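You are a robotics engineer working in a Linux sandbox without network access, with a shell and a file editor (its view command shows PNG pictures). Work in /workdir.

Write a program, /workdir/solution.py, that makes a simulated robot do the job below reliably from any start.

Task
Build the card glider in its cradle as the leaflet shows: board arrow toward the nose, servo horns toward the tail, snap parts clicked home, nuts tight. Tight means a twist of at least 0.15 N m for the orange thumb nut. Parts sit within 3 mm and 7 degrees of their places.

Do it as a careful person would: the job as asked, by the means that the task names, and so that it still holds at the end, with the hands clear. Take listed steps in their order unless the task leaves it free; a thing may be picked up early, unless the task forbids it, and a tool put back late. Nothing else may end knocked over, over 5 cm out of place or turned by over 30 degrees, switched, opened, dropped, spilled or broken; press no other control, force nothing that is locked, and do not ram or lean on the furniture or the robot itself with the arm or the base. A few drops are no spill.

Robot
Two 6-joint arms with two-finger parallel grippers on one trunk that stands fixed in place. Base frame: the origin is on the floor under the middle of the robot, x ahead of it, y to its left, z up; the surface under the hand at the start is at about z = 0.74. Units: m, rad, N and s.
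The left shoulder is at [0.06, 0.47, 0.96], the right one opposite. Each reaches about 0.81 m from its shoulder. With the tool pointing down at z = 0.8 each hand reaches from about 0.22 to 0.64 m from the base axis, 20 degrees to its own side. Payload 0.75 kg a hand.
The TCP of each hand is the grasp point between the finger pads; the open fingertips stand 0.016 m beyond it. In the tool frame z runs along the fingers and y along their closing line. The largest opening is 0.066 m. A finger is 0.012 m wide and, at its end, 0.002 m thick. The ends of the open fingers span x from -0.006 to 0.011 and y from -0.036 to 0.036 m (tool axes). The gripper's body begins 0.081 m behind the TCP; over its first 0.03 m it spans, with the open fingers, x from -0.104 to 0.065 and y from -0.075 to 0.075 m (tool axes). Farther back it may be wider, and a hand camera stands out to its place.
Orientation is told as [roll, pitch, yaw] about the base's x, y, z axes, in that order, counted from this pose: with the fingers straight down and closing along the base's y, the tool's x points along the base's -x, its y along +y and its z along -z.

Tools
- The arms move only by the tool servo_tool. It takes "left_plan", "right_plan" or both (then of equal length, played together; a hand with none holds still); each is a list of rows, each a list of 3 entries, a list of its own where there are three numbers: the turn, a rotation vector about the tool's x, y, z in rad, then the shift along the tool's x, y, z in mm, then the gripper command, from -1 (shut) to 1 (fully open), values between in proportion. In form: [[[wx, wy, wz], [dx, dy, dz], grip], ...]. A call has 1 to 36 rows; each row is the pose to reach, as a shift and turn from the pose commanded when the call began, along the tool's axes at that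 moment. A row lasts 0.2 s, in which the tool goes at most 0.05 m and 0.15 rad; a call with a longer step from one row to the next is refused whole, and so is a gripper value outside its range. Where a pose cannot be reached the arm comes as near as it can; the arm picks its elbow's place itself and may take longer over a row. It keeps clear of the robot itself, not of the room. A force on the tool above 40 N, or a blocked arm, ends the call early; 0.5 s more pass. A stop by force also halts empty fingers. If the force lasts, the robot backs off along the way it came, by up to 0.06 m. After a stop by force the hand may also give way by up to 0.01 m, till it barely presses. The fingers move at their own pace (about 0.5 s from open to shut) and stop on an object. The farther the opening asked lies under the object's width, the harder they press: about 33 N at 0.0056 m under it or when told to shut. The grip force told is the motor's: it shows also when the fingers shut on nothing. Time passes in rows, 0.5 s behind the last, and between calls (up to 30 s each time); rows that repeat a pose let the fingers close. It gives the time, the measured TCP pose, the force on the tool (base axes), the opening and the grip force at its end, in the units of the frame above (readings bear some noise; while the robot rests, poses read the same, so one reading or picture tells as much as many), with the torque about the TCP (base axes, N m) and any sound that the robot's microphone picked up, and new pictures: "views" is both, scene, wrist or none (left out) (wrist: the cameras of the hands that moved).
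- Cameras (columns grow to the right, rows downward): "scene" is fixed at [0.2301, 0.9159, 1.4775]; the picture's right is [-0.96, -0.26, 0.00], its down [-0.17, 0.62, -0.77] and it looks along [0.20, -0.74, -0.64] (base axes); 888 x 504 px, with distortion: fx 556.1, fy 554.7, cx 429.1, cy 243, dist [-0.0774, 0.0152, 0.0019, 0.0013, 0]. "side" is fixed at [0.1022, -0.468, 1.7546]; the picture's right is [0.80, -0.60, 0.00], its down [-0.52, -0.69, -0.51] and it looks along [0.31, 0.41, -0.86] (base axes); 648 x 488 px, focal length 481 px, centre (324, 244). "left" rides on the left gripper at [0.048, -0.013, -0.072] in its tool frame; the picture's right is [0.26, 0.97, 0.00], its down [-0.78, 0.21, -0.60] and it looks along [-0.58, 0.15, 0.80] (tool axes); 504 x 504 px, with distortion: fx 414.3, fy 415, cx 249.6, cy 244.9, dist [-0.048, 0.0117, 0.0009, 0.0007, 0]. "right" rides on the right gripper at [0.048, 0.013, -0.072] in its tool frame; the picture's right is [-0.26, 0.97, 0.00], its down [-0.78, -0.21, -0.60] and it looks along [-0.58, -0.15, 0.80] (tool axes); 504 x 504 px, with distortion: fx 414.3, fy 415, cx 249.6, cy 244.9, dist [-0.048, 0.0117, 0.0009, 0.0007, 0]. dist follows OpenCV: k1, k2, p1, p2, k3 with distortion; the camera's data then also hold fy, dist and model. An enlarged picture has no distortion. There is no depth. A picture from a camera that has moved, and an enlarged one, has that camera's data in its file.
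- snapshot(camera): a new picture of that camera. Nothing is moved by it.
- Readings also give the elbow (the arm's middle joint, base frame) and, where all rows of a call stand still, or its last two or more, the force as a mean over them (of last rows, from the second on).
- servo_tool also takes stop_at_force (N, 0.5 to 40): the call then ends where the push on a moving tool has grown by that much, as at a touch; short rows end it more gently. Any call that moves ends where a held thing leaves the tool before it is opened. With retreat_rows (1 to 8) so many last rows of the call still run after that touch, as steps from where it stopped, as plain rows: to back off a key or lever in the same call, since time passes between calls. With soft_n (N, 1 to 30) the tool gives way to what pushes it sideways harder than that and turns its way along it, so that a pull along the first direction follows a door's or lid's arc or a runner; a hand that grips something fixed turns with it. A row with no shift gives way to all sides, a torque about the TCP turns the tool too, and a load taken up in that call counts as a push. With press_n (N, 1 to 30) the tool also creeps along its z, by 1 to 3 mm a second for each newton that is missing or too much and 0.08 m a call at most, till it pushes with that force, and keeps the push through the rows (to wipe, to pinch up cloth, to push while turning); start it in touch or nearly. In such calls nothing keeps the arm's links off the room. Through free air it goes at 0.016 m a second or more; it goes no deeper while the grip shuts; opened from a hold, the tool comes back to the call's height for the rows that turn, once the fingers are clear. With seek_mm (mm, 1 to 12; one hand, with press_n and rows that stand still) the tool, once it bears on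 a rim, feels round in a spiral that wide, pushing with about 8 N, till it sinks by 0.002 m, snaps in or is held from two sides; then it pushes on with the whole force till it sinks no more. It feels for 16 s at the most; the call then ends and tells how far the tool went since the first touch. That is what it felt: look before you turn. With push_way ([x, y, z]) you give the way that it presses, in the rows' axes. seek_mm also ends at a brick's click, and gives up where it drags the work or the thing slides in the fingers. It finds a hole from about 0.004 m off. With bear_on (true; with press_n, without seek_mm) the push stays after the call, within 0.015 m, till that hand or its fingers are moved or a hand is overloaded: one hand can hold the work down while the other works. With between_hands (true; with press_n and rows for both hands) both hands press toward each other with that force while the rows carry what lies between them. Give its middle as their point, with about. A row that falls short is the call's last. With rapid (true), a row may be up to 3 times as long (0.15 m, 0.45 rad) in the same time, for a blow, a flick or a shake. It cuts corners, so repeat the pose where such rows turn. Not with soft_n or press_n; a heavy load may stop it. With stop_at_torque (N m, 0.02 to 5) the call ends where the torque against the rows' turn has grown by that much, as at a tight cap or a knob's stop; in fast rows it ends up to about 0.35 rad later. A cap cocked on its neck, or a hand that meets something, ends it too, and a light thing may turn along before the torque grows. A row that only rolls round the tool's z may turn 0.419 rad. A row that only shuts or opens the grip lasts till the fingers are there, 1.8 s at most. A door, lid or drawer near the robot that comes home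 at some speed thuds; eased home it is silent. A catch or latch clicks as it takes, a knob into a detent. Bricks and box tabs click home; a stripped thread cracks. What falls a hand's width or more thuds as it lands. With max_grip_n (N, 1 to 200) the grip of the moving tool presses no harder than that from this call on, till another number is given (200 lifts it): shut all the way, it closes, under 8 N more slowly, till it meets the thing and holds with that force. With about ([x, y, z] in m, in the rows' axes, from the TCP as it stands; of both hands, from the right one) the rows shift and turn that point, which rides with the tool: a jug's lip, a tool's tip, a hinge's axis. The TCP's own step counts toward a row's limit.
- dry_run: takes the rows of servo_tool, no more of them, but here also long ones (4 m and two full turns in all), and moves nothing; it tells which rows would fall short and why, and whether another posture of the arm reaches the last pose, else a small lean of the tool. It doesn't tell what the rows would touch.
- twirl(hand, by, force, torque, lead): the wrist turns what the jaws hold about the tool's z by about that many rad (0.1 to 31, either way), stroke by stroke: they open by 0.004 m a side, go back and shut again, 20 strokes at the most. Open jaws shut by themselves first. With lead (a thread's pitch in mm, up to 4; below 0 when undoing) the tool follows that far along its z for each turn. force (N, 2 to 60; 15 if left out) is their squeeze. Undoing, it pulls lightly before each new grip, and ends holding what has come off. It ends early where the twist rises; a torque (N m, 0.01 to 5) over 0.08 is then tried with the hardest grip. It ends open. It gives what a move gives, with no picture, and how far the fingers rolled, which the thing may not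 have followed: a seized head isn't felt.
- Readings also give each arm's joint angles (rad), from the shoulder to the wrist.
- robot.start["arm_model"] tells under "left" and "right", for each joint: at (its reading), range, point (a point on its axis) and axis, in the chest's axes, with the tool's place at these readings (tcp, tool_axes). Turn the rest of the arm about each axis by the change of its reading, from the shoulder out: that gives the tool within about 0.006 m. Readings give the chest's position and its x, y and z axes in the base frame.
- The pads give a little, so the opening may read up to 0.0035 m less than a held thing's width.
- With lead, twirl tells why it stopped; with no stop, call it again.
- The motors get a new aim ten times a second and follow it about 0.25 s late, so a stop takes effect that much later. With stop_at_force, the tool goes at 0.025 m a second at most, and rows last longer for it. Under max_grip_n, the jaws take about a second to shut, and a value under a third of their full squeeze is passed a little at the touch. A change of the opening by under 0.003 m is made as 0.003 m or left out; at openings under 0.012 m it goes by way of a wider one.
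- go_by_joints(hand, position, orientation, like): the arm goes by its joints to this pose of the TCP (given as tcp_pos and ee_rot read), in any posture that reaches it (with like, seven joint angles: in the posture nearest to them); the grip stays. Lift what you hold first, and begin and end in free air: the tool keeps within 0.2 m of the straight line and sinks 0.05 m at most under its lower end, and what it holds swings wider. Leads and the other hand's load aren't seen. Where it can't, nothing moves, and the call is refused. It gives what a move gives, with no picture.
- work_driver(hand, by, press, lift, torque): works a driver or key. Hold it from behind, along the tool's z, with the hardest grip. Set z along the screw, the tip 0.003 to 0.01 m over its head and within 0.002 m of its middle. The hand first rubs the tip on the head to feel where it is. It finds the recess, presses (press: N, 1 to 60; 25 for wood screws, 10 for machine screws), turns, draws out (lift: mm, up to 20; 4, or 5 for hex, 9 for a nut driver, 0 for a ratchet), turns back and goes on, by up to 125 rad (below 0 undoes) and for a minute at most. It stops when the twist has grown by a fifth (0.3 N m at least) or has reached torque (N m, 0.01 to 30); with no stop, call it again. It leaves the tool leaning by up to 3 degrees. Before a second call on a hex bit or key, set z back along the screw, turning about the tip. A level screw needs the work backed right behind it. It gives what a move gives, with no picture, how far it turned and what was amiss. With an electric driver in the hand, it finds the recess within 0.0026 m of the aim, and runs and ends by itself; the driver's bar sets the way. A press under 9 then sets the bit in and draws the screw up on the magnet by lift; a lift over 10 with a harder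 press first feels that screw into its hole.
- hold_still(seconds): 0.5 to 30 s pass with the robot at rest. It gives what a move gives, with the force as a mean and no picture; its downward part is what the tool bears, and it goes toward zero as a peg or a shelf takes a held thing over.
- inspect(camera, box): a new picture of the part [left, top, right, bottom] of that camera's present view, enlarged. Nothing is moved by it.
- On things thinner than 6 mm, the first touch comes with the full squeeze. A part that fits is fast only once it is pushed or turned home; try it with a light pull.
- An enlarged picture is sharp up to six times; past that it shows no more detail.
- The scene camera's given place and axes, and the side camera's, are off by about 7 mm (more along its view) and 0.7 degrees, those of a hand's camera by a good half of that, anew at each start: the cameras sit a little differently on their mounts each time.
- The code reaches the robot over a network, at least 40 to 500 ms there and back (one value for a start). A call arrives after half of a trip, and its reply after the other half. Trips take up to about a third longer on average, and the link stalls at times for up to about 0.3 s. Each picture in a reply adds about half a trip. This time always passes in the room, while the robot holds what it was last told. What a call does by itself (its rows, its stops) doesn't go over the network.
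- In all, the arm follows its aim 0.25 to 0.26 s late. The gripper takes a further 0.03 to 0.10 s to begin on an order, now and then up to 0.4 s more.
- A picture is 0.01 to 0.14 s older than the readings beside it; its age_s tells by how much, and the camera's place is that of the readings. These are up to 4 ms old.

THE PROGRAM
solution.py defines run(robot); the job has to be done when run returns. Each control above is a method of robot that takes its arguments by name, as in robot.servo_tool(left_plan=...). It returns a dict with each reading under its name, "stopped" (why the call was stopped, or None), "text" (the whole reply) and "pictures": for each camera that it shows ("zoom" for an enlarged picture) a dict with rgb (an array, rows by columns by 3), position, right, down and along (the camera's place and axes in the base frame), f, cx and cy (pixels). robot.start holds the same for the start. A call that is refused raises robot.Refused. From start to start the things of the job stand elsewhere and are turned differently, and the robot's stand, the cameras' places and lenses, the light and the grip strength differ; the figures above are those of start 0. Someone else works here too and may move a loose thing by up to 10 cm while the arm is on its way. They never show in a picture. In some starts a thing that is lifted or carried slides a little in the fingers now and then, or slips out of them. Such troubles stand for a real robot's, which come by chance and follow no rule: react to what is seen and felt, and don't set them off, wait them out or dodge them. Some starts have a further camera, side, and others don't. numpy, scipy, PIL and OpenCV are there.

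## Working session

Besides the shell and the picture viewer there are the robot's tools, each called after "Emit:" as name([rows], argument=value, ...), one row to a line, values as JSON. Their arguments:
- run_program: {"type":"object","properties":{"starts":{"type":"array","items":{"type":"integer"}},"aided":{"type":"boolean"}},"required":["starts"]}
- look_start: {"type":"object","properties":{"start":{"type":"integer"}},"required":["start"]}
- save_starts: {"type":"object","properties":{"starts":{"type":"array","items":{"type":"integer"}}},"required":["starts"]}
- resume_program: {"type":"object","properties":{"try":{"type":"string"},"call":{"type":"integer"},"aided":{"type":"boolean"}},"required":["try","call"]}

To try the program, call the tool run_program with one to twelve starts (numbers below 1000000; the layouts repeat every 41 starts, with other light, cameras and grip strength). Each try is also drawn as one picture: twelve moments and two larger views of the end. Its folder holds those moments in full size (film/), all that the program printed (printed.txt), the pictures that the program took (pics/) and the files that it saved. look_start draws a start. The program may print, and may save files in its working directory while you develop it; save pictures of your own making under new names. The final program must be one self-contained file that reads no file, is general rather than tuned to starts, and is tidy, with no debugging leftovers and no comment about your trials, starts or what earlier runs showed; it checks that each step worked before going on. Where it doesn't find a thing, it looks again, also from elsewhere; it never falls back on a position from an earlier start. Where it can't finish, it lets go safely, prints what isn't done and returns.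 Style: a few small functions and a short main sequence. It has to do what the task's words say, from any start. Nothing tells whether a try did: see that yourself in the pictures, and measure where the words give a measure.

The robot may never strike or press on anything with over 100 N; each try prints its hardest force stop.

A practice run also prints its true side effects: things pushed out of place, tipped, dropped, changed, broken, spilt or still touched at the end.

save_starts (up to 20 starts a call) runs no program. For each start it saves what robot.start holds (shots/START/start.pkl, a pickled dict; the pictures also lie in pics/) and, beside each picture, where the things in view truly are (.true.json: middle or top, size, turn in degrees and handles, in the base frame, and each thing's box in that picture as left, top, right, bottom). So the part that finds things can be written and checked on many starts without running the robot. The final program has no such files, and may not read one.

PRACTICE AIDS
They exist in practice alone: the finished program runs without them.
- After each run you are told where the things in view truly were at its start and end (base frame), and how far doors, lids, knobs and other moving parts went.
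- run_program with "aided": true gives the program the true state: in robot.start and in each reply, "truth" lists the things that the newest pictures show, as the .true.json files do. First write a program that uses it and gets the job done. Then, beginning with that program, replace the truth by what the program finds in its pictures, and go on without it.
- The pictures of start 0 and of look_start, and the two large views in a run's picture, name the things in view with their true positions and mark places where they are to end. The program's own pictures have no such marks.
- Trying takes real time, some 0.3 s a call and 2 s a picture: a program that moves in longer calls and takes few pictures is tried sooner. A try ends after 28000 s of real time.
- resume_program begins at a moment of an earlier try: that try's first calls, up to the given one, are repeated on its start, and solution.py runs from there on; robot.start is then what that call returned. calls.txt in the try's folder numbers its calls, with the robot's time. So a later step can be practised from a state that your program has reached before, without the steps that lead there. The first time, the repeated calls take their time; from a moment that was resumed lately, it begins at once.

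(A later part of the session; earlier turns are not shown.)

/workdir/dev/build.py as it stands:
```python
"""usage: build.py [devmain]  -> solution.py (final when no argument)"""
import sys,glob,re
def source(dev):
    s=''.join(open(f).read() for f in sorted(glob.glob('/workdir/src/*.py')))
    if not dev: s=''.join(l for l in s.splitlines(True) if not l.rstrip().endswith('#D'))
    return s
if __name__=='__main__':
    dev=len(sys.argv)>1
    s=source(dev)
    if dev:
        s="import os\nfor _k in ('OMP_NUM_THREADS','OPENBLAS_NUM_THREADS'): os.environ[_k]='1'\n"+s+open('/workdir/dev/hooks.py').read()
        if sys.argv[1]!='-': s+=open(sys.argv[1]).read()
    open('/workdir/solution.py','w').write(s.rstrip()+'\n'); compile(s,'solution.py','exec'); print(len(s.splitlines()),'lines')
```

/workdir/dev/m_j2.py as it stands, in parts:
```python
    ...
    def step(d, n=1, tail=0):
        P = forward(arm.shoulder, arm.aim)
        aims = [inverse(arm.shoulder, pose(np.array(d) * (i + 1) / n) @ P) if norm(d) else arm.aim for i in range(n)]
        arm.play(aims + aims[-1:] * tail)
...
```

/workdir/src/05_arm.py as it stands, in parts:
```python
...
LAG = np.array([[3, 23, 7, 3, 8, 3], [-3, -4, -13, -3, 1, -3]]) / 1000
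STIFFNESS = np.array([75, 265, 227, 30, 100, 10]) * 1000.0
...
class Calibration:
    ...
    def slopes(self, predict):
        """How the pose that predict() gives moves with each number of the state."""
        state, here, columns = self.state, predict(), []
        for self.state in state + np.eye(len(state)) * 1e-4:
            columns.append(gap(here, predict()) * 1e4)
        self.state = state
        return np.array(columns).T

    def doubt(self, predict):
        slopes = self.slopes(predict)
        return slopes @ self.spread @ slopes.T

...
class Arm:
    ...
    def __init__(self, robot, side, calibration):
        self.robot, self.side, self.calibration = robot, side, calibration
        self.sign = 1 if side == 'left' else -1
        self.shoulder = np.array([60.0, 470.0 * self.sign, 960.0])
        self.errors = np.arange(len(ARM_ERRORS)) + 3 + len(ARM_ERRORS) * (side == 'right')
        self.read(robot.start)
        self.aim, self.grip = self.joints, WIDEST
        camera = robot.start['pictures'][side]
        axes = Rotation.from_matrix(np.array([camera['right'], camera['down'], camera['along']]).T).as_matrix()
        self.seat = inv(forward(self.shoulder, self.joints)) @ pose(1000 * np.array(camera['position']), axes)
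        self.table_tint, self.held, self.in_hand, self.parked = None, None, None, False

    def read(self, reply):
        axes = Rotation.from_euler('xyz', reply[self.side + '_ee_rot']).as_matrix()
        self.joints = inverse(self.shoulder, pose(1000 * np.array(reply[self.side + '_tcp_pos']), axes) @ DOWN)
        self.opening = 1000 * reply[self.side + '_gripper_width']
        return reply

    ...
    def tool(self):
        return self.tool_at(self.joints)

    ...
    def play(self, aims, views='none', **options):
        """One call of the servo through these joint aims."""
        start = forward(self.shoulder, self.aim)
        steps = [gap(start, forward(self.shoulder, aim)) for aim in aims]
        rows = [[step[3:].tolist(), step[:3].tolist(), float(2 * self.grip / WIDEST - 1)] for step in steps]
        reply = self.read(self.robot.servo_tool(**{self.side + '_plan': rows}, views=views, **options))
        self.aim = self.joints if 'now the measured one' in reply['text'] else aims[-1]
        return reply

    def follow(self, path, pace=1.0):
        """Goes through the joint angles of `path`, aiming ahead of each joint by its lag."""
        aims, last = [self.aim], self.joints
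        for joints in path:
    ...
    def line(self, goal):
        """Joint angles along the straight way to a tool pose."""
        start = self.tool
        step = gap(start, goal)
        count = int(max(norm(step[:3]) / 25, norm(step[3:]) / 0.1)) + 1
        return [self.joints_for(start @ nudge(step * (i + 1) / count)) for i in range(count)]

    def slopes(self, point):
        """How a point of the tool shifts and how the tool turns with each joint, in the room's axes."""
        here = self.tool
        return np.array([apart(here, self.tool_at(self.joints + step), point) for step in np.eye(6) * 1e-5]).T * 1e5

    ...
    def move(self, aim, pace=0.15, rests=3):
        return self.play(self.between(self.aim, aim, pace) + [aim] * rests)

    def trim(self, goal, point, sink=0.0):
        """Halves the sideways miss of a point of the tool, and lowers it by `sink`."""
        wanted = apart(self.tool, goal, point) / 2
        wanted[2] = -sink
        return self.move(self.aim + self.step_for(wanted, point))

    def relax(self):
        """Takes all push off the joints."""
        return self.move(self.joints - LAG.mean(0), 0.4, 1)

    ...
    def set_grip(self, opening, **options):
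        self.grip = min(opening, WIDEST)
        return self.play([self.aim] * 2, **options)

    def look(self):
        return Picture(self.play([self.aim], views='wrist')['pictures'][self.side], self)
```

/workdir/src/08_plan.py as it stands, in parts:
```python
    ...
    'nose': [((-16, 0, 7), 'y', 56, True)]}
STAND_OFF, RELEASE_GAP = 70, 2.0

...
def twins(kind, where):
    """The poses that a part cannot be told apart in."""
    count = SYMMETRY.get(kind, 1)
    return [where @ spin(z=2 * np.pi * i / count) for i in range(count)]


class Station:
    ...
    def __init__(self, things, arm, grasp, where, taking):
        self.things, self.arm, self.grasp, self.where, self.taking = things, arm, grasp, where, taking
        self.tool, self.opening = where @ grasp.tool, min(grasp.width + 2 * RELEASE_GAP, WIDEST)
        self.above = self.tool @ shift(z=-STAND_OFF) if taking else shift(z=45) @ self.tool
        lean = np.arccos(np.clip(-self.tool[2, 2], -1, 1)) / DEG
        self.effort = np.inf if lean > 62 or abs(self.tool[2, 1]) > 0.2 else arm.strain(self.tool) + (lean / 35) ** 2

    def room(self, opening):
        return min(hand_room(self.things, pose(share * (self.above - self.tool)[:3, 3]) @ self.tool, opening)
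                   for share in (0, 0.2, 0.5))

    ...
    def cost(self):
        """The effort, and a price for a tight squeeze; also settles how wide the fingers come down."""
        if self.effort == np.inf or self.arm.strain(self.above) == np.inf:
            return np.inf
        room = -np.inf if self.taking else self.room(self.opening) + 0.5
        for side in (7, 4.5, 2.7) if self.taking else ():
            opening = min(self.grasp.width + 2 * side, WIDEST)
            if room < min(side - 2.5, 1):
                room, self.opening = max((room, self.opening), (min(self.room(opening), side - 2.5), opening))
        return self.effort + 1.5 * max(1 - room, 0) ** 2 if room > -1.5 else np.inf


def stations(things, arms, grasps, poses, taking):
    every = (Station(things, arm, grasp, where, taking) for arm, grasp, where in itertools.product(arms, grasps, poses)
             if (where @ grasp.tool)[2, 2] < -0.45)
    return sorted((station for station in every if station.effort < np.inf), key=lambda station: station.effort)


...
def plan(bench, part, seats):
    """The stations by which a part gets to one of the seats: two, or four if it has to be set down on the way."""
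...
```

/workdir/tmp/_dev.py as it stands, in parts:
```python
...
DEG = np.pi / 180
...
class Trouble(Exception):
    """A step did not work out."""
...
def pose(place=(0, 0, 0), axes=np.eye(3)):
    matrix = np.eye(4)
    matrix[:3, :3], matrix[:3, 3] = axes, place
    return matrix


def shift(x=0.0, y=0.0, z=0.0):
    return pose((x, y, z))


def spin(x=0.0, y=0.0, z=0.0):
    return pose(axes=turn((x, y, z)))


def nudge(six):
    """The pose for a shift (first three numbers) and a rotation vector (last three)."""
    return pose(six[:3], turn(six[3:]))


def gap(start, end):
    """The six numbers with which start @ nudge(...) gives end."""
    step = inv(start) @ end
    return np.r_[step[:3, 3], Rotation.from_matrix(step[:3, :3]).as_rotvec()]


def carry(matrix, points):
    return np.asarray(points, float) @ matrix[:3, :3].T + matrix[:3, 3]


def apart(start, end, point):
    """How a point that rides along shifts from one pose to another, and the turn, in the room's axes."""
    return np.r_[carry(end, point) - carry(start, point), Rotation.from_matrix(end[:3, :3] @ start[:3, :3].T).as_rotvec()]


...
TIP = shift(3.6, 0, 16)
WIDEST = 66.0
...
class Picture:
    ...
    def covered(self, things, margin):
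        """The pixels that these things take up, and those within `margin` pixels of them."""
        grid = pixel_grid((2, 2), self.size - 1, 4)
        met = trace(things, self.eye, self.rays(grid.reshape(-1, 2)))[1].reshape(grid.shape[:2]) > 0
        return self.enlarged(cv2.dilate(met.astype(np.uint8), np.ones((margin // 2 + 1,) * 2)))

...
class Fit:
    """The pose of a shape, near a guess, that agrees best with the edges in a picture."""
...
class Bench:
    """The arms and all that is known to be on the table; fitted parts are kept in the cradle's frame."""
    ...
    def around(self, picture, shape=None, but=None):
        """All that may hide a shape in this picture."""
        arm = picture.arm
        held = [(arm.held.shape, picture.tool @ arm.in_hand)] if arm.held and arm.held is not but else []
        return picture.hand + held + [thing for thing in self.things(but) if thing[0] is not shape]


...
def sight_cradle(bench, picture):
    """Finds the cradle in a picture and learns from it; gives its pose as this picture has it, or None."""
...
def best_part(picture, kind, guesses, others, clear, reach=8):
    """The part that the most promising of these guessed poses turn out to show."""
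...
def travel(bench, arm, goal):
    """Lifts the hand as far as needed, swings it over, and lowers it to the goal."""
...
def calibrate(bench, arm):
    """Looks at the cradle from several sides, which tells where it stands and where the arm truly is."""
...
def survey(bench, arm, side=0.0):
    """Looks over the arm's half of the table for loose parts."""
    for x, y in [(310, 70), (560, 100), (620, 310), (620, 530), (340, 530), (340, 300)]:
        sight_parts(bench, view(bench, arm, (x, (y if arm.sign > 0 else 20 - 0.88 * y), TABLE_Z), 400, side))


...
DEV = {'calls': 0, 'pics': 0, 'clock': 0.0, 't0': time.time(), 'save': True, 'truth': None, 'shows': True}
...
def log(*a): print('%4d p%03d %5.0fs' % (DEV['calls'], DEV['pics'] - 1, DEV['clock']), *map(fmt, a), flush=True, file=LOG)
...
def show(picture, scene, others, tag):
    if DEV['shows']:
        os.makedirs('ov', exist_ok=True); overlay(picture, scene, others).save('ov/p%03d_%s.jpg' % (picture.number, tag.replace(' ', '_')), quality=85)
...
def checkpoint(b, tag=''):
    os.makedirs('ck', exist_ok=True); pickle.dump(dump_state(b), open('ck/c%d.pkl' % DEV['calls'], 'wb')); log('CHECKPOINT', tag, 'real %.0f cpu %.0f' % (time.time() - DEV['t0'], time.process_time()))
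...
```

```bash
cd /workdir && python - <<'E'
import re
p='src/05_arm.py'; s=open(p).read()
s=s.replace("""        self.table_tint, self.held, self.in_hand, self.parked = None, None, None, False
""","""        self.table_tint, self.held, self.in_hand, self.parked, self.snapped = None, None, None, False, False
""")
s=s.replace("""        self.aim = self.joints if 'now the measured one' in reply['text'] else aims[-1]
        return reply
""","""        self.aim = self.joints if 'now the measured one' in reply['text'] else aims[-1]
        self.snapped |= any(line.startswith('heard') and 'snap' in line for line in reply['text'].splitlines())
        if self.held and self.opening < self.held_width - 4:
            raise Trouble(f'the {self.held.kind} slipped out of the fingers')
        return reply
""")
s=s.replace("""    def relax(self):
""","""    def press(self, point, force):
        \"\"\"Bears down with a point of the tool, with about this many newtons, and in no other way.\"\"\"
        return self.move(self.joints - LAG.mean(0) - self.slopes(point)[2] * (force + 4) / STIFFNESS)

    def wiggle(self, size):
        \"\"\"Circles with the wrist, ever wider up to `size` rad and back, and rocks about the tool's axis.\"\"\"
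        phase = np.arange(1, 33)[:, None] * np.pi / 4
        width = 0.004 + size * np.minimum(phase / (6 * np.pi), 1)
        wrist = np.hstack([np.cos(phase), np.sin(phase), np.sin(0.6 * phase)]) * width
        return self.play([*(self.aim + np.pad(wrist, ((0, 0), (3, 0)))), self.aim, self.aim])

    def relax(self):
""")
open(p,'w').write(s)
p='src/08_plan.py'; s=open(p).read()
s=s.replace("STAND_OFF, RELEASE_GAP = 70, 2.0","STAND_OFF = 70")
s=s.replace("""        self.tool, self.opening = where @ grasp.tool, min(grasp.width + 2 * RELEASE_GAP, WIDEST)
""","""        self.tool, self.opening = where @ grasp.tool, WIDEST
""")
s=s.replace("""        room = -np.inf if self.taking else self.room(self.opening) + 0.5
        for side in (7, 4.5, 2.7) if self.taking else ():
            opening = min(self.grasp.width + 2 * side, WIDEST)
            if room < min(side - 2.5, 1):
                room, self.opening = max((room, self.opening), (min(self.room(opening), side - 2.5), opening))
""","""        room, needed = -np.inf, 2.5 if self.taking else 1.0
        for side in (7, 4.5, 2.7 if self.taking else 2):
            opening = min(self.grasp.width + 2 * side, WIDEST)
            if room < min(side - needed, 1):
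                room, self.opening = max((room, self.opening), (min(self.room(opening), side - needed), opening))
""")
s=s.replace("also settles how wide the fingers come down","also settles how wide the fingers open")
open(p,'w').write(s)
E
cat > src/09_work.py <<'E'
# ---------------------------------------------------------------- taking and fitting parts

# The leaflet's order: what goes where, in the frame of the fuselage or of the boom.
STEPS = [
    ('board', 'fuselage', (-4, 0, 33)), ('receiver', 'fuselage', (-54, 0, 24.5)), ('battery', 'fuselage', (48, 0, 24.5)),
    ('boom', 'fuselage', (-170.5, 0, 29)), ('servo', 'fuselage', (-45, 57, 32.2)), ('servo', 'fuselage', (-45, -57, 32.2)),
    ('servo', 'boom', (33.5, 0, 3)), ('servo', 'boom', (-10.5, 0, 3)),
    ('tailplane', 'boom', (-59.5, 0, 22)), ('fin', 'boom', (-59.5, 0, 32)),
    ('left wing', 'fuselage', (18, 58, 43)), ('right wing', 'fuselage', (18, -58, 43)),
    ('nut', 'fuselage', (33, 58, 53)), ('nut', 'fuselage', (33, -58, 53)),
    ('hatch', 'fuselage', (0, 0, 48)), ('nose', 'fuselage', (115, 0, 29))]
# For each kind: how far above its seat it meets it, at which x of its own, and whether it snaps in.
JOINS = {
    'board': (7.3, 0, True), 'receiver': (6.5, 0, False), 'battery': (6.5, 0, False), 'boom': (14.3, 69.5, True),
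    'servo': (19, 0, True), 'tailplane': (22, 0, True), 'fin': (12, 0, True), 'left wing': (22.3, 15, True),
    'right wing': (22.3, 15, True), 'nut': (12.3, 0, False), 'hatch': (5, 0, True), 'nose': (14.3, -14, True)}


def sight_again(bench, picture, part, reach):
    """Finds a loose part near where it was last seen; tells whether it is there."""
    others = bench.around(picture, but=part)
    clear = picture.clear & ~picture.covered(others[1:], 2)
    guesses = [part.where @ spin(z=yaw * DEG) for yaw in ((0, 7, -7) if reach > 5 else (0,))]
    found = best_part(picture, part.kind, guesses, others, clear, reach)
    log('again', part.kind, found.score, gap(part.where, found.where))  #D
    show(picture, [(part.shape, found.where)], others, part.kind)  #D
    if found.score > 0.5:
        part.where = found.where
    return found.score > 0.5


def sight_held(bench, picture):
    """Measures how the held part sits in the fingers; it may have slid in them."""
    arm, others = picture.arm, bench.around(picture, but=picture.arm.held)
    frame = inv(arm.in_hand) @ TIP
    firm, slid = (Fit(picture, arm.held.shape, picture.tool @ arm.in_hand, doubt(mm, degrees, frame), others, spans)
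                  for mm, degrees, spans in [((1, 0.7, 1), 0.7, (16, 8, 4)), ((4, 0.7, 4), (1, 6, 1), (40, 16, 8, 4))])
    fit = slid if slid.score > firm.score + 0.05 else firm
    log('held', arm.held.kind, firm.score, slid.score, fit.count, gap(frame, inv(fit.where) @ picture.tool @ TIP))  #D
    show(picture, [(arm.held.shape, fit.where)], others, 'held')  #D
    arm.in_hand = inv(picture.tool) @ fit.where
    return fit.score


def take(bench, part, station):
    """Picks a part up from the table."""
    arm, grasp = station.arm, station.grasp
    twin = inv(part.where) @ station.where
    arm.set_grip(WIDEST)
    travel(bench, arm, station.above)
    if not sight_again(bench, arm.look(), part, 20):
        raise Trouble(f'the {part.kind} is not where it was')
    arm.grip = station.opening
    arm.follow(arm.line(part.where @ twin @ grasp.tool @ shift(z=-28)), 0.5)
    sight_again(bench, arm.look(), part, 4)
    goal = part.where @ twin @ grasp.tool
    for back in (14, 0):
        arm.follow(arm.line(goal @ shift(z=-back)), 0.3)
        for _ in range(3):
            if norm(apart(goal @ shift(z=-back), arm.tool, TIP[:3, 3])[:2]) > 1.0:
                arm.trim(goal @ shift(z=-back), TIP[:3, 3])
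    log('at grasp', gap(goal, arm.tool))  #D
    off = gap(goal, arm.tool)
    arm.set_grip(0)
    log('shut', arm.opening, grasp.width)  #D
    if abs(arm.opening + 1 - grasp.width) > 2.5:
        let_go(arm, station.opening)
        raise Trouble(f'the fingers missed the {part.kind}')
    arm.held, arm.held_width, arm.in_hand = part, arm.opening, inv(grasp.tool @ nudge(off * (1, 0, 1, 0, 1, 0)))
    bench.loose.remove(part)
    arm.follow(arm.line(shift(z=35) @ arm.tool), 0.4)
    sight_held(bench, arm.look())


def let_go(arm, opening):
    arm.held = None
    arm.set_grip(opening)
    arm.follow(arm.line(shift(z=45) @ arm.tool), 0.4)


def set_down(bench, station):
    """Stands the held part on the table."""
    arm, part = station.arm, station.arm.held
    travel(bench, arm, shift(z=30) @ station.where @ inv(arm.in_hand))
    sight_held(bench, arm.look())
    arm.follow(arm.line(shift(z=5) @ station.where @ inv(arm.in_hand)), 0.4)
    for _ in range(8):
        height = arm.tool[2, 3]
        arm.press(TIP[:3, 3], 4)
        log('   down', apart(station.where, arm.tool @ arm.in_hand, (0, 0, 0)), DEV['last'][arm.side + '_force'])  #D
        if height - arm.tool[2, 3] < 0.6:
            break
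    arm.relax()
    part.where = pose(apart(station.where, arm.tool @ arm.in_hand, part.shape.middle)[:3] * (1, 1, 0)) @ station.where
    bench.loose.append(part)
    let_go(arm, station.opening)


def base_pose(bench, base):
    return bench.cradle @ next((part.where for part in bench.fitted if part.kind == base), np.eye(4))


def sight_base(bench, picture, base):
    """The pose of the fuselage or the boom as this picture has it."""
    cradle = sight_cradle(bench, picture)
    cradle = bench.cradle if cradle is None else cradle
    if base == 'fuselage':
        return cradle
    boom = next(part for part in bench.fitted if part.kind == 'boom')
    others = bench.around(picture, but=boom)
    fit = Fit(picture, boom.shape, cradle @ boom.where, doubt(1.5, 0.7), others, (20, 8, 4))
    log('boom', fit.score, fit.count, gap(cradle @ boom.where, fit.where))  #D
    show(picture, [(boom.shape, fit.where)], others, 'boom')  #D
    return fit.where


def sight_seat(bench, arm, base, seat):
    """The tool's pose for the seated part, from one picture of both the part and its seat."""
    picture = arm.look()
    target = sight_base(bench, picture, base) @ seat
    sight_held(bench, picture)
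    log('OFF', gap(target, picture.tool @ arm.in_hand))  #D
    return target @ inv(arm.in_hand)


def enter(arm, goal, point, entry, depth):
    """Lowers the part and feels about until it has sunk into its seat, to below `depth`."""
    lead, touches = -1, 0
    for _ in range(36):
        off = apart(goal, arm.tool, point)
        log('   enter', off, 'lead %.0f' % (1000 * (arm.aim - arm.joints)[1]), DEV['last'][arm.side + '_force'])  #D
        if off[2] < depth or touches > 12:
            break
        if off[2] > entry + 1.5:
            lead = max(lead, (arm.aim - arm.joints)[1])
        bearing = (arm.aim - arm.joints)[1] > max(lead, 0.003) + 0.005
        steady = norm(off[:2]) < max(0.8, (off[2] - entry - 1) / 2)
        touches += bearing
        if bearing and touches % 3 == 0:
            log('   wiggle')  #D
            arm.wiggle(0.001 * touches + 0.002)
        else:
            arm.trim(goal, point, 0 if bearing or not steady and off[2] > entry + 1 else np.clip((off[2] - entry) / 2, 1.5, 4))
    return off[2] < depth


def push_home(arm, goal, point, snaps):
    """Pushes the entered part down, harder and harder until it snaps in; tells whether it is home."""
    for _ in range(6):
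        height = apart(goal, arm.tool, point)[2]
        if height < 1.5 or (arm.aim - arm.joints)[1] > 0.014:
            break
        arm.trim(goal, point, min(height, 5))
        log('   slide', apart(goal, arm.tool, point), 'lead %.0f' % (1000 * (arm.aim - arm.joints)[1]), DEV['last'][arm.side + '_force'])  #D
    for force in (5, 10, 15, 20, 25, 30) if snaps else (5, 8):
        if arm.snapped or arm.press(point, force)['stopped']:
            break
        log('   push', force, apart(goal, arm.tool, point), DEV['last'][arm.side + '_force'])  #D
    arm.relax()
    log('HOME', arm.held.kind, arm.snapped, force, apart(goal, arm.tool, point))  #D
    return apart(goal, arm.tool, point)[2] < 2


def fit_part(bench, station, base):
    """Brings the held part to its seat and puts it in."""
    arm, part = station.arm, station.arm.held
    (entry, mate, snaps), seat = JOINS[part.kind], inv(base_pose(bench, base)) @ station.where
    travel(bench, arm, shift(z=entry + 25) @ station.where @ inv(arm.in_hand))
    goal = sight_seat(bench, arm, base, seat)
    for _ in range(3):
        arm.follow(arm.line(shift(z=entry + 8) @ goal), 0.4)
        goal, arm.snapped = sight_seat(bench, arm, base, seat), False
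        point = carry(arm.in_hand, (mate, 0, 0))
        checkpoint(bench, 'lined up')  #D
        if part.kind == 'nut':  #D
            return nut_experiment(bench, station, seat, goal, point)  #D
        if enter(arm, goal, point, entry, entry - 2.5) and push_home(arm, goal, point, snaps):
            sight_seat(bench, arm, base, seat)
            let_go(arm, station.opening)
            part.where = inv(bench.cradle) @ base_pose(bench, base) @ seat
            bench.fitted.append(part)
            final_look(bench, arm, part, base, seat)  #D
            return
        sight_seat(bench, arm, base, seat)  #D
    raise Trouble(f'the {part.kind} does not go into its seat')


def choose(bench, kind, seat):
    """The loose part of a kind that is easiest to bring to the seat, and its stations."""
    plans = [(part, plan(bench, part, twins(kind, seat))) for part in bench.loose if part.kind == kind]
    plans = [(part, chain) for part, chain in plans if chain]
    if not plans:
        raise Trouble(f'no {kind} is within reach')
    return min(plans, key=lambda entry: sum(station.cost + 2 for station in entry[1]))


def do_step(bench, kind, base, place):
    for _ in range(3):
        part, chain = choose(bench, kind, base_pose(bench, base) @ shift(*place))
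        log('PLAN', kind, *['| %s w%d o%d c%.1f lean %.0f at %s' % (s.arm.side, s.grasp.width, s.opening, s.cost, np.arccos(-s.tool[2, 2]) / DEG, s.where[:2, 3].round()) for s in chain])  #D
        take(bench, part, chain[0])
        if len(chain) == 2:
            return fit_part(bench, chain[1], base)
        set_down(bench, chain[1])
        checkpoint(bench, 'set down')  #D
E
cat > dev/m_c.py <<'E'
import traceback
def final_look(b, arm, part, base, seat):
    arm.set_grip(WIDEST); pic = arm.look(); t = sight_base(b, pic, base) @ seat
    f = Fit(pic, part.shape, t, doubt(2, 2), b.around(pic, but=part), (24, 10, 5)); log('FINAL', part.kind, f.score, gap(t, f.where)); show(pic, [(part.shape, f.where)], b.around(pic, but=part), 'final')
def nut_experiment(b, station, seat, goal, point):
    arm = station.arm
    enter(arm, goal, point, 12.3, 5)
    for f in (4, 4, 8):
        arm.press(point, f); log('  nut press', f, apart(goal, arm.tool, point), DEV['last'][arm.side + '_force'])
    arm.relax()
    sight_seat(b, arm, 'fuselage', seat)
    checkpoint(b, 'nut on')
    raise SystemError('nut on')
def attempt(b, step):
    checkpoint(b, step[0])
    try: do_step(b, *step)
    except Trouble as t:
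        log('TROUBLE', t); checkpoint(b, 'trouble')
        return not any(a.held for a in b.arms)
    return True
def run(robot):
    start = int(os.getcwd().split('start')[-1]); b = Bench(robot)
    try:
        for arm in b.arms: calibrate(b, arm); survey(b, arm)
        log('LOOSE', sorted(p.kind for p in b.loose))
        order = [10, 11, 14, 15, 12] if start in (1, 2) else [10, 11, 14, 15, 13] if start in (6, 7) else range(3, 10)
        for i in order:
            if STEPS[i][1] == 'boom' and not any(p.kind == 'boom' for p in b.fitted): continue
            if not attempt(b, STEPS[i]): break
    except Exception: log(traceback.format_exc())
    checkpoint(b, 'end')
E
python dev/build.py dev/m_c.py
```

```text
1436 lines
```

Emit:
run_program(starts=[1,2,3,4,5,6,7,8], aided=true)

```text
start 1: the program ran to its end; ended at 612 s after 295 calls; force stops 1, the hardest at 40 N; side effects: gl nut left is still touched; picture: runs/018_start1/film.png
truly, at the start (base frame, m): glider battery middle [0.281, -0.335, 0.751], turned 130.0 degrees; glider receiver middle [0.516, 0.069, 0.75], turned 1.0 degrees; card tailplane middle [0.378, 0.404, 0.745], turned -8.0 degrees; glider servo middle [0.432, 0.282, 0.757], turned 174.0 degrees; glider servo middle [0.302, 0.037, 0.757], turned 48.0 degrees; glider servo middle [0.295, -0.061, 0.757], turned -40.0 degrees; glider servo middle [0.305, 0.13, 0.757], turned 76.0 degrees; left card wing middle [0.477, -0.237, 0.745], turned -78.0 degrees; right card wing middle [0.271, -0.215, 0.745], turned 119.0 degrees; glider control board middle [0.636, 0.34, 0.745], turned -166.0 degrees; glider tail boom middle [0.482, 0.438, 0.762], turned -96.0 degrees; card tail fin middle [0.271, 0.31, 0.746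], turned 25.0 degrees; glider nose middle [0.486, -0.4, 0.752], turned 133.0 degrees; clear glider hatch middle [0.592, 0.536, 0.751], turned -112.0 degrees; orange thumb nut middle [0.508, -0.095, 0.749], turned 176.0 degrees; orange thumb nut middle [0.621, -0.292, 0.749], turned -71.0 degrees
truly, at the end (base frame, m): glider battery middle [0.281, -0.335, 0.751], turned 130.0 degrees; glider receiver middle [0.516, 0.069, 0.75], turned 1.0 degrees; card tailplane middle [0.378, 0.404, 0.745], turned -8.0 degrees; glider servo middle [0.432, 0.282, 0.757], turned 174.0 degrees; glider servo middle [0.302, 0.037, 0.757], turned 48.0 degrees; glider servo middle [0.295, -0.061, 0.757], turned -40.0 degrees; glider servo middle [0.305, 0.13, 0.757], turned 76.0 degrees; left card wing middle [0.523, -0.004, 0.789], turned -89.0 degrees; right card wing middle [0.278, 0.004, 0.789], turned -96.0 degrees; glider control board middle [0.636, 0.34, 0.745], turned -166.0 degrees; glider tail boom middle [0.482, 0.438, 0.762], turned -96.0 degrees; card tail fin middle [0.271, 0.31, 0.746], turned 25.0 degrees; glider nose middle [0.41, -0.106, 0.783], turned -90.0 degrees; clear glider hatch middle [0.41, 0.01, 0.8], turned 90.0 degrees; orange thumb nut middle [0.469, -0.023, 0.809], turned -177.0 degrees; orange thumb nut middle [0.621, -0.292, 0.749], turned -71.0 degrees

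start 2: the program ran to its end; ended at 521 s after 267 calls; force stops 0; side effects: gl nut right is still touched; picture: runs/018_start2/film.png
truly, at the start (base frame, m): glider battery middle [0.398, -0.39, 0.751], turned 166.0 degrees; glider receiver middle [0.485, 0.13, 0.75], turned -141.0 degrees; card tailplane middle [0.336, 0.382, 0.745], turned 167.0 degrees; glider servo middle [0.234, 0.334, 0.757], turned 17.0 degrees; glider servo middle [0.541, 0.207, 0.757], turned 13.0 degrees; glider servo middle [0.278, 0.189, 0.757], turned -92.0 degrees; glider servo middle [0.287, 0.031, 0.757], turned 70.0 degrees; left card wing middle [0.585, -0.255, 0.745], turned -84.0 degrees; right card wing middle [0.308, -0.22, 0.745], turned -42.0 degrees; glider control board middle [0.585, 0.073, 0.745], turned 81.0 degrees; glider tail boom middle [0.412, 0.35, 0.762], turned -90.0 degrees; card tail fin middle [0.334, 0.132, 0.75], turned 161.0 degrees; glider nose middle [0.499, -0.373, 0.752], turned -55.0 degrees; clear glider hatch middle [0.619, 0.437, 0.751], turned -138.0 degrees; orange thumb nut middle [0.272, -0.105, 0.749], turned -3.0 degrees; orange thumb nut middle [0.332, -0.352, 0.749], turned 28.0 degrees
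truly, at the end (base frame, m): glider battery middle [0.398, -0.39, 0.751], turned 166.0 degrees; glider receiver middle [0.485, 0.13, 0.75], turned -141.0 degrees; card tailplane middle [0.336, 0.382, 0.745], turned 167.0 degrees; glider servo middle [0.234, 0.334, 0.757], turned 17.0 degrees; glider servo middle [0.541, 0.207, 0.757], turned 13.0 degrees; glider servo middle [0.278, 0.189, 0.757], turned -92.0 degrees; glider servo middle [0.287, 0.031, 0.757], turned 70.0 degrees; left card wing middle [0.524, -0.054, 0.789], turned -90.0 degrees; right card wing middle [0.298, -0.055, 0.79], turned -90.0 degrees; glider control board middle [0.585, 0.073, 0.745], turned 81.0 degrees; glider tail boom middle [0.412, 0.35, 0.762], turned -90.0 degrees; card tail fin middle [0.334, 0.132, 0.75], turned 161.0 degrees; glider nose middle [0.411, -0.156, 0.783], turned -90.0 degrees; clear glider hatch middle [0.411, -0.04, 0.8], turned 90.0 degrees; orange thumb nut middle [0.272, -0.105, 0.749], turned -3.0 degrees; orange thumb nut middle [0.469, -0.073, 0.809], turned -148.0 degrees

start 3: the program ran to its end; ended at 285 s after 133 calls; force stops 0; side effects: none; picture: runs/018_start3/film.png
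truly, at the start (base frame, m): glider battery middle [0.625, -0.277, 0.751], turned 135.0 degrees; glider receiver middle [0.578, 0.198, 0.75], turned -148.0 degrees; card tailplane middle [0.351, 0.562, 0.745], turned 87.0 degrees; glider servo middle [0.34, 0.169, 0.757], turned 27.0 degrees; glider servo middle [0.341, 0.279, 0.757], turned -120.0 degrees; glider servo middle [0.58, 0.141, 0.757], turned 19.0 degrees; glider servo middle [0.366, 0.391, 0.757], turned -67.0 degrees; left card wing middle [0.563, -0.056, 0.745], turned -13.0 degrees; right card wing middle [0.423, -0.201, 0.745], turned -6.0 degrees; glider control board middle [0.549, 0.312, 0.745], turned -152.0 degrees; glider tail boom middle [0.524, 0.444, 0.754], turned 133.0 degrees; card tail fin middle [0.261, 0.382, 0.745], turned -71.0 degrees; glider nose middle [0.364, -0.393, 0.752], turned 158.0 degrees; clear glider hatch middle [0.682, 0.473, 0.751], turned -110.0 degrees; orange thumb nut middle [0.477, -0.342, 0.749], turned 85.0 degrees; orange thumb nut middle [0.547, -0.309, 0.749], turned 143.0 degrees
truly, at the end (base frame, m): glider battery middle [0.625, -0.277, 0.751], turned 135.0 degrees; glider receiver middle [0.578, 0.198, 0.75], turned -148.0 degrees; card tailplane middle [0.351, 0.562, 0.745], turned 87.0 degrees; glider servo middle [0.518, 0.106, 0.79], turned -90.0 degrees; glider servo middle [0.403, 0.106, 0.79], turned -90.0 degrees; glider servo middle [0.58, 0.141, 0.757], turned 19.0 degrees; glider servo middle [0.366, 0.391, 0.757], turned -67.0 degrees; left card wing middle [0.563, -0.056, 0.745], turned -13.0 degrees; right card wing middle [0.423, -0.201, 0.745], turned -6.0 degrees; glider control board middle [0.549, 0.312, 0.745], turned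 -152.0 degrees; glider tail boom middle [0.524, 0.444, 0.754], turned 133.0 degrees; card tail fin middle [0.261, 0.382, 0.745], turned -71.0 degrees; glider nose middle [0.364, -0.393, 0.752], turned 158.0 degrees; clear glider hatch middle [0.682, 0.473, 0.751], turned -110.0 degrees; orange thumb nut middle [0.477, -0.342, 0.749], turned 85.0 degrees; orange thumb nut middle [0.547, -0.309, 0.749], turned 143.0 degrees

start 4: the program ran to its end; ended at 307 s after 137 calls; force stops 0; side effects: none; picture: runs/018_start4/film.png
truly, at the start (base frame, m): glider battery middle [0.324, -0.44, 0.751], turned -160.0 degrees; glider receiver middle [0.515, -0.287, 0.75], turned 6.0 degrees; card tailplane middle [0.334, 0.452, 0.745], turned 31.0 degrees; glider servo middle [0.305, 0.136, 0.757], turned 155.0 degrees; glider servo middle [0.287, 0.025, 0.757], turned 0.0 degrees; glider servo middle [0.617, 0.108, 0.757], turned 116.0 degrees; glider servo middle [0.403, 0.231, 0.757], turned -116.0 degrees; left card wing middle [0.589, -0.15, 0.745], turned 17.0 degrees; right card wing middle [0.351, -0.208, 0.745], turned 100.0 degrees; glider control board middle [0.604, 0.193, 0.745], turned 73.0 degrees; glider tail boom middle [0.472, 0.395, 0.754], turned -85.0 degrees; card tail fin middle [0.285, 0.213, 0.746], turned 84.0 degrees; glider nose middle [0.594, -0.359, 0.752], turned 38.0 degrees; clear glider hatch middle [0.637, 0.402, 0.751], turned 123.0 degrees; orange thumb nut middle [0.306, -0.097, 0.749], turned 113.0 degrees; orange thumb nut middle [0.341, -0.351, 0.749], turned -76.0 degrees
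truly, at the end (base frame, m): glider battery middle [0.324, -0.44, 0.751], turned -160.0 degrees; glider receiver middle [0.515, -0.287, 0.75], turned 6.0 degrees; card tailplane middle [0.334, 0.452, 0.745], turned 31.0 degrees; glider servo middle [0.403, 0.005, 0.789], turned -90.0 degrees; glider servo middle [0.287, 0.025, 0.757], turned 0.0 degrees; glider servo middle [0.617, 0.108, 0.757], turned 116.0 degrees; glider servo middle [0.517, 0.005, 0.799], turned -90.0 degrees; left card wing middle [0.589, -0.15, 0.745], turned 17.0 degrees; right card wing middle [0.351, -0.208, 0.745], turned 100.0 degrees; glider control board middle [0.604, 0.193, 0.745], turned 73.0 degrees; glider tail boom middle [0.472, 0.395, 0.754], turned -85.0 degrees; card tail fin middle [0.285, 0.213, 0.746], turned 84.0 degrees; glider nose middle [0.594, -0.359, 0.752], turned 38.0 degrees; clear glider hatch middle [0.637, 0.402, 0.751], turned 123.0 degrees; orange thumb nut middle [0.306, -0.097, 0.749], turned 113.0 degrees; orange thumb nut middle [0.341, -0.351, 0.749], turned -76.0 degrees

start 5: the program ran to its end; ended at 275 s after 133 calls; force stops 0; side effects: none; picture: runs/018_start5/film.png
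truly, at the start (base frame, m): glider battery middle [0.37, -0.38, 0.751], turned 178.0 degrees; glider receiver middle [0.228, -0.014, 0.75], turned -156.0 degrees; card tailplane middle [0.304, 0.482, 0.745], turned 104.0 degrees; glider servo middle [0.423, 0.289, 0.757], turned -124.0 degrees; glider servo middle [0.53, 0.039, 0.757], turned 148.0 degrees; glider servo middle [0.245, 0.376, 0.757], turned 105.0 degrees; glider servo middle [0.256, 0.297, 0.757], turned -47.0 degrees; left card wing middle [0.549, -0.192, 0.745], turned 47.0 degrees; right card wing middle [0.272, -0.12, 0.745], turned -110.0 degrees; glider control board middle [0.622, -0.055, 0.745], turned 95.0 degrees; glider tail boom middle [0.441, 0.414, 0.762], turned -93.0 degrees; card tail fin middle [0.352, 0.299, 0.746], turned 3.0 degrees; glider nose middle [0.474, -0.423, 0.752], turned -86.0 degrees; clear glider hatch middle [0.601, 0.384, 0.751], turned -141.0 degrees; orange thumb nut middle [0.28, -0.318, 0.749], turned 36.0 degrees; orange thumb nut middle [0.341, -0.228, 0.749], turned 161.0 degrees
truly, at the end (base frame, m): glider battery middle [0.37, -0.38, 0.751], turned 178.0 degrees; card tailplane middle [0.304, 0.482, 0.745], turned 104.0 degrees; glider servo middle [0.468, 0.055, 0.799], turned -90.0 degrees; glider servo middle [0.53, 0.039, 0.757], turned 148.0 degrees; glider servo middle [0.245, 0.376, 0.757], turned 105.0 degrees; glider servo middle [0.354, 0.055, 0.789], turned -90.0 degrees; left card wing middle [0.549, -0.192, 0.745], turned 47.0 degrees; right card wing middle [0.272, -0.12, 0.745], turned -110.0 degrees; glider control board middle [0.622, -0.055, 0.745], turned 95.0 degrees; glider tail boom middle [0.441, 0.414, 0.762], turned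 -93.0 degrees; card tail fin middle [0.352, 0.299, 0.746], turned 3.0 degrees; glider nose middle [0.474, -0.423, 0.752], turned -86.0 degrees; clear glider hatch middle [0.601, 0.384, 0.751], turned -141.0 degrees; orange thumb nut middle [0.28, -0.318, 0.749], turned 36.0 degrees; orange thumb nut middle [0.341, -0.228, 0.749], turned 161.0 degrees; glider hull middle [0.411, 0.009, 0.787], turned -90.0 degrees

start 6: the program ran to its end; ended at 483 s after 230 calls; force stops 1, the hardest at 40 N; side effects: gl nut left is still touched; picture: runs/018_start6/film.png
truly, at the start (base frame, m): glider battery middle [0.474, -0.289, 0.751], turned -177.0 degrees; glider receiver middle [0.56, 0.097, 0.75], turned 174.0 degrees; card tailplane middle [0.415, 0.418, 0.745], turned -23.0 degrees; glider servo middle [0.294, 0.383, 0.757], turned -29.0 degrees; glider servo middle [0.384, 0.21, 0.757], turned 22.0 degrees; glider servo middle [0.584, 0.164, 0.757], turned 93.0 degrees; glider servo middle [0.579, 0.241, 0.757], turned -137.0 degrees; left card wing middle [0.36, -0.206, 0.745], turned -84.0 degrees; right card wing middle [0.362, -0.419, 0.745], turned 55.0 degrees; glider control board middle [0.295, 0.07, 0.745], turned -92.0 degrees; glider tail boom middle [0.471, 0.355, 0.754], turned -148.0 degrees; card tail fin middle [0.309, 0.179, 0.746], turned 159.0 degrees; glider nose middle [0.578, -0.341, 0.752], turned -44.0 degrees; clear glider hatch middle [0.666, 0.354, 0.751], turned 166.0 degrees; orange thumb nut middle [0.351, -0.107, 0.749], turned 17.0 degrees; orange thumb nut middle [0.505, -0.181, 0.749], turned -4.0 degrees
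truly, at the end (base frame, m): glider battery middle [0.474, -0.289, 0.751], turned -177.0 degrees; glider receiver middle [0.56, 0.097, 0.75], turned 174.0 degrees; card tailplane middle [0.415, 0.418, 0.745], turned -23.0 degrees; glider servo middle [0.294, 0.383, 0.757], turned -29.0 degrees; glider servo middle [0.384, 0.21, 0.757], turned 22.0 degrees; glider servo middle [0.584, 0.164, 0.757], turned 93.0 degrees; glider servo middle [0.579, 0.241, 0.757], turned -137.0 degrees; left card wing middle [0.573, -0.003, 0.79], turned -90.0 degrees; right card wing middle [0.426, -0.466, 0.745], turned 60.0 degrees; glider control board middle [0.295, 0.07, 0.745], turned -92.0 degrees; glider tail boom middle [0.471, 0.355, 0.754], turned -148.0 degrees; card tail fin middle [0.309, 0.179, 0.746], turned 159.0 degrees; glider nose middle [0.46, -0.105, 0.783], turned -90.0 degrees; clear glider hatch middle [0.666, 0.354, 0.751], turned 166.0 degrees; orange thumb nut middle [0.401, -0.023, 0.809], turned -128.0 degrees; orange thumb nut middle [0.505, -0.181, 0.749], turned -4.0 degrees

start 7: the program ran to its end; ended at 433 s after 185 calls; force stops 0; side effects: gl nut right is still touched; picture: runs/018_start7/film.png
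truly, at the start (base frame, m): glider battery middle [0.695, -0.307, 0.751], turned 47.0 degrees; glider receiver middle [0.622, 0.026, 0.75], turned -25.0 degrees; card tailplane middle [0.375, 0.331, 0.745], turned -16.0 degrees; glider servo middle [0.353, 0.159, 0.757], turned 53.0 degrees; glider servo middle [0.31, 0.189, 0.757], turned -84.0 degrees; glider servo middle [0.283, 0.078, 0.757], turned -11.0 degrees; glider servo middle [0.261, 0.325, 0.757], turned -92.0 degrees; left card wing middle [0.457, -0.188, 0.745], turned -104.0 degrees; right card wing middle [0.308, -0.118, 0.745], turned -173.0 degrees; glider control board middle [0.638, 0.171, 0.745], turned 178.0 degrees; glider tail boom middle [0.455, 0.494, 0.762], turned -91.0 degrees; card tail fin middle [0.538, 0.309, 0.75], turned -75.0 degrees; glider nose middle [0.606, -0.059, 0.752], turned 136.0 degrees; clear glider hatch middle [0.591, 0.53, 0.751], turned -66.0 degrees; orange thumb nut middle [0.472, -0.359, 0.749], turned -111.0 degrees; orange thumb nut middle [0.352, -0.011, 0.749], turned 152.0 degrees
truly, at the end (base frame, m): glider battery middle [0.695, -0.307, 0.751], turned 47.0 degrees; glider receiver middle [0.622, 0.026, 0.75], turned -25.0 degrees; card tailplane middle [0.375, 0.331, 0.745], turned -16.0 degrees; glider servo middle [0.353, 0.159, 0.757], turned 53.0 degrees; glider servo middle [0.31, 0.189, 0.757], turned -84.0 degrees; glider servo middle [0.283, 0.078, 0.757], turned -11.0 degrees; glider servo middle [0.261, 0.325, 0.757], turned -92.0 degrees; left card wing middle [0.572, 0.047, 0.79], turned -90.0 degrees; right card wing middle [0.359, -0.199, 0.745], turned -178.0 degrees; glider control board middle [0.638, 0.171, 0.745], turned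 178.0 degrees; glider tail boom middle [0.455, 0.494, 0.762], turned -91.0 degrees; card tail fin middle [0.538, 0.309, 0.75], turned -75.0 degrees; glider nose middle [0.606, -0.059, 0.752], turned 136.0 degrees; clear glider hatch middle [0.591, 0.53, 0.751], turned -66.0 degrees; orange thumb nut middle [0.472, -0.359, 0.749], turned -111.0 degrees; orange thumb nut middle [0.401, 0.027, 0.809], turned 158.0 degrees

start 8: the program ran to its end; ended at 295 s after 144 calls; force stops 2, the hardest at 40 N; side effects: gl hull is still touched; gl servo2 is still touched; picture: runs/018_start8/film.png
truly, at the start (base frame, m): glider battery middle [0.668, -0.259, 0.751], turned 14.0 degrees; glider receiver middle [0.6, -0.022, 0.75], turned -28.0 degrees; card tailplane middle [0.408, 0.389, 0.745], turned -9.0 degrees; glider servo middle [0.288, 0.307, 0.757], turned -90.0 degrees; glider servo middle [0.579, 0.307, 0.757], turned 89.0 degrees; glider servo middle [0.339, 0.587, 0.757], turned 137.0 degrees; glider servo middle [0.33, 0.374, 0.757], turned -32.0 degrees; left card wing middle [0.51, -0.151, 0.745], turned -111.0 degrees; right card wing middle [0.334, -0.208, 0.745], turned 12.0 degrees; glider control board middle [0.559, 0.137, 0.745], turned 111.0 degrees; glider tail boom middle [0.724, 0.464, 0.754], turned -125.0 degrees; card tail fin middle [0.309, 0.14, 0.746], turned -90.0 degrees; glider nose middle [0.527, -0.29, 0.752], turned -145.0 degrees; clear glider hatch middle [0.527, 0.478, 0.751], turned 103.0 degrees; orange thumb nut middle [0.352, -0.368, 0.749], turned 55.0 degrees; orange thumb nut middle [0.458, -0.363, 0.749], turned -148.0 degrees
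truly, at the end (base frame, m): glider battery middle [0.668, -0.259, 0.751], turned 14.0 degrees; glider receiver middle [0.6, -0.022, 0.75], turned -28.0 degrees; card tailplane middle [0.408, 0.389, 0.745], turned -9.0 degrees; glider servo middle [0.288, 0.307, 0.757], turned -90.0 degrees; glider servo middle [0.579, 0.307, 0.757], turned 89.0 degrees; glider servo middle [0.517, 0.106, 0.794], turned -90.0 degrees; glider servo middle [0.33, 0.374, 0.757], turned -32.0 degrees; left card wing middle [0.51, -0.151, 0.745], turned -111.0 degrees; right card wing middle [0.334, -0.208, 0.745], turned 12.0 degrees; glider control board middle [0.559, 0.137, 0.745], turned 111.0 degrees; glider tail boom middle [0.724, 0.464, 0.754], turned -125.0 degrees; card tail fin middle [0.309, 0.14, 0.746], turned -90.0 degrees; glider nose middle [0.527, -0.29, 0.752], turned -145.0 degrees; clear glider hatch middle [0.527, 0.478, 0.751], turned 103.0 degrees; orange thumb nut middle [0.352, -0.368, 0.749], turned 55.0 degrees; orange thumb nut middle [0.458, -0.363, 0.749], turned -148.0 degrees
```

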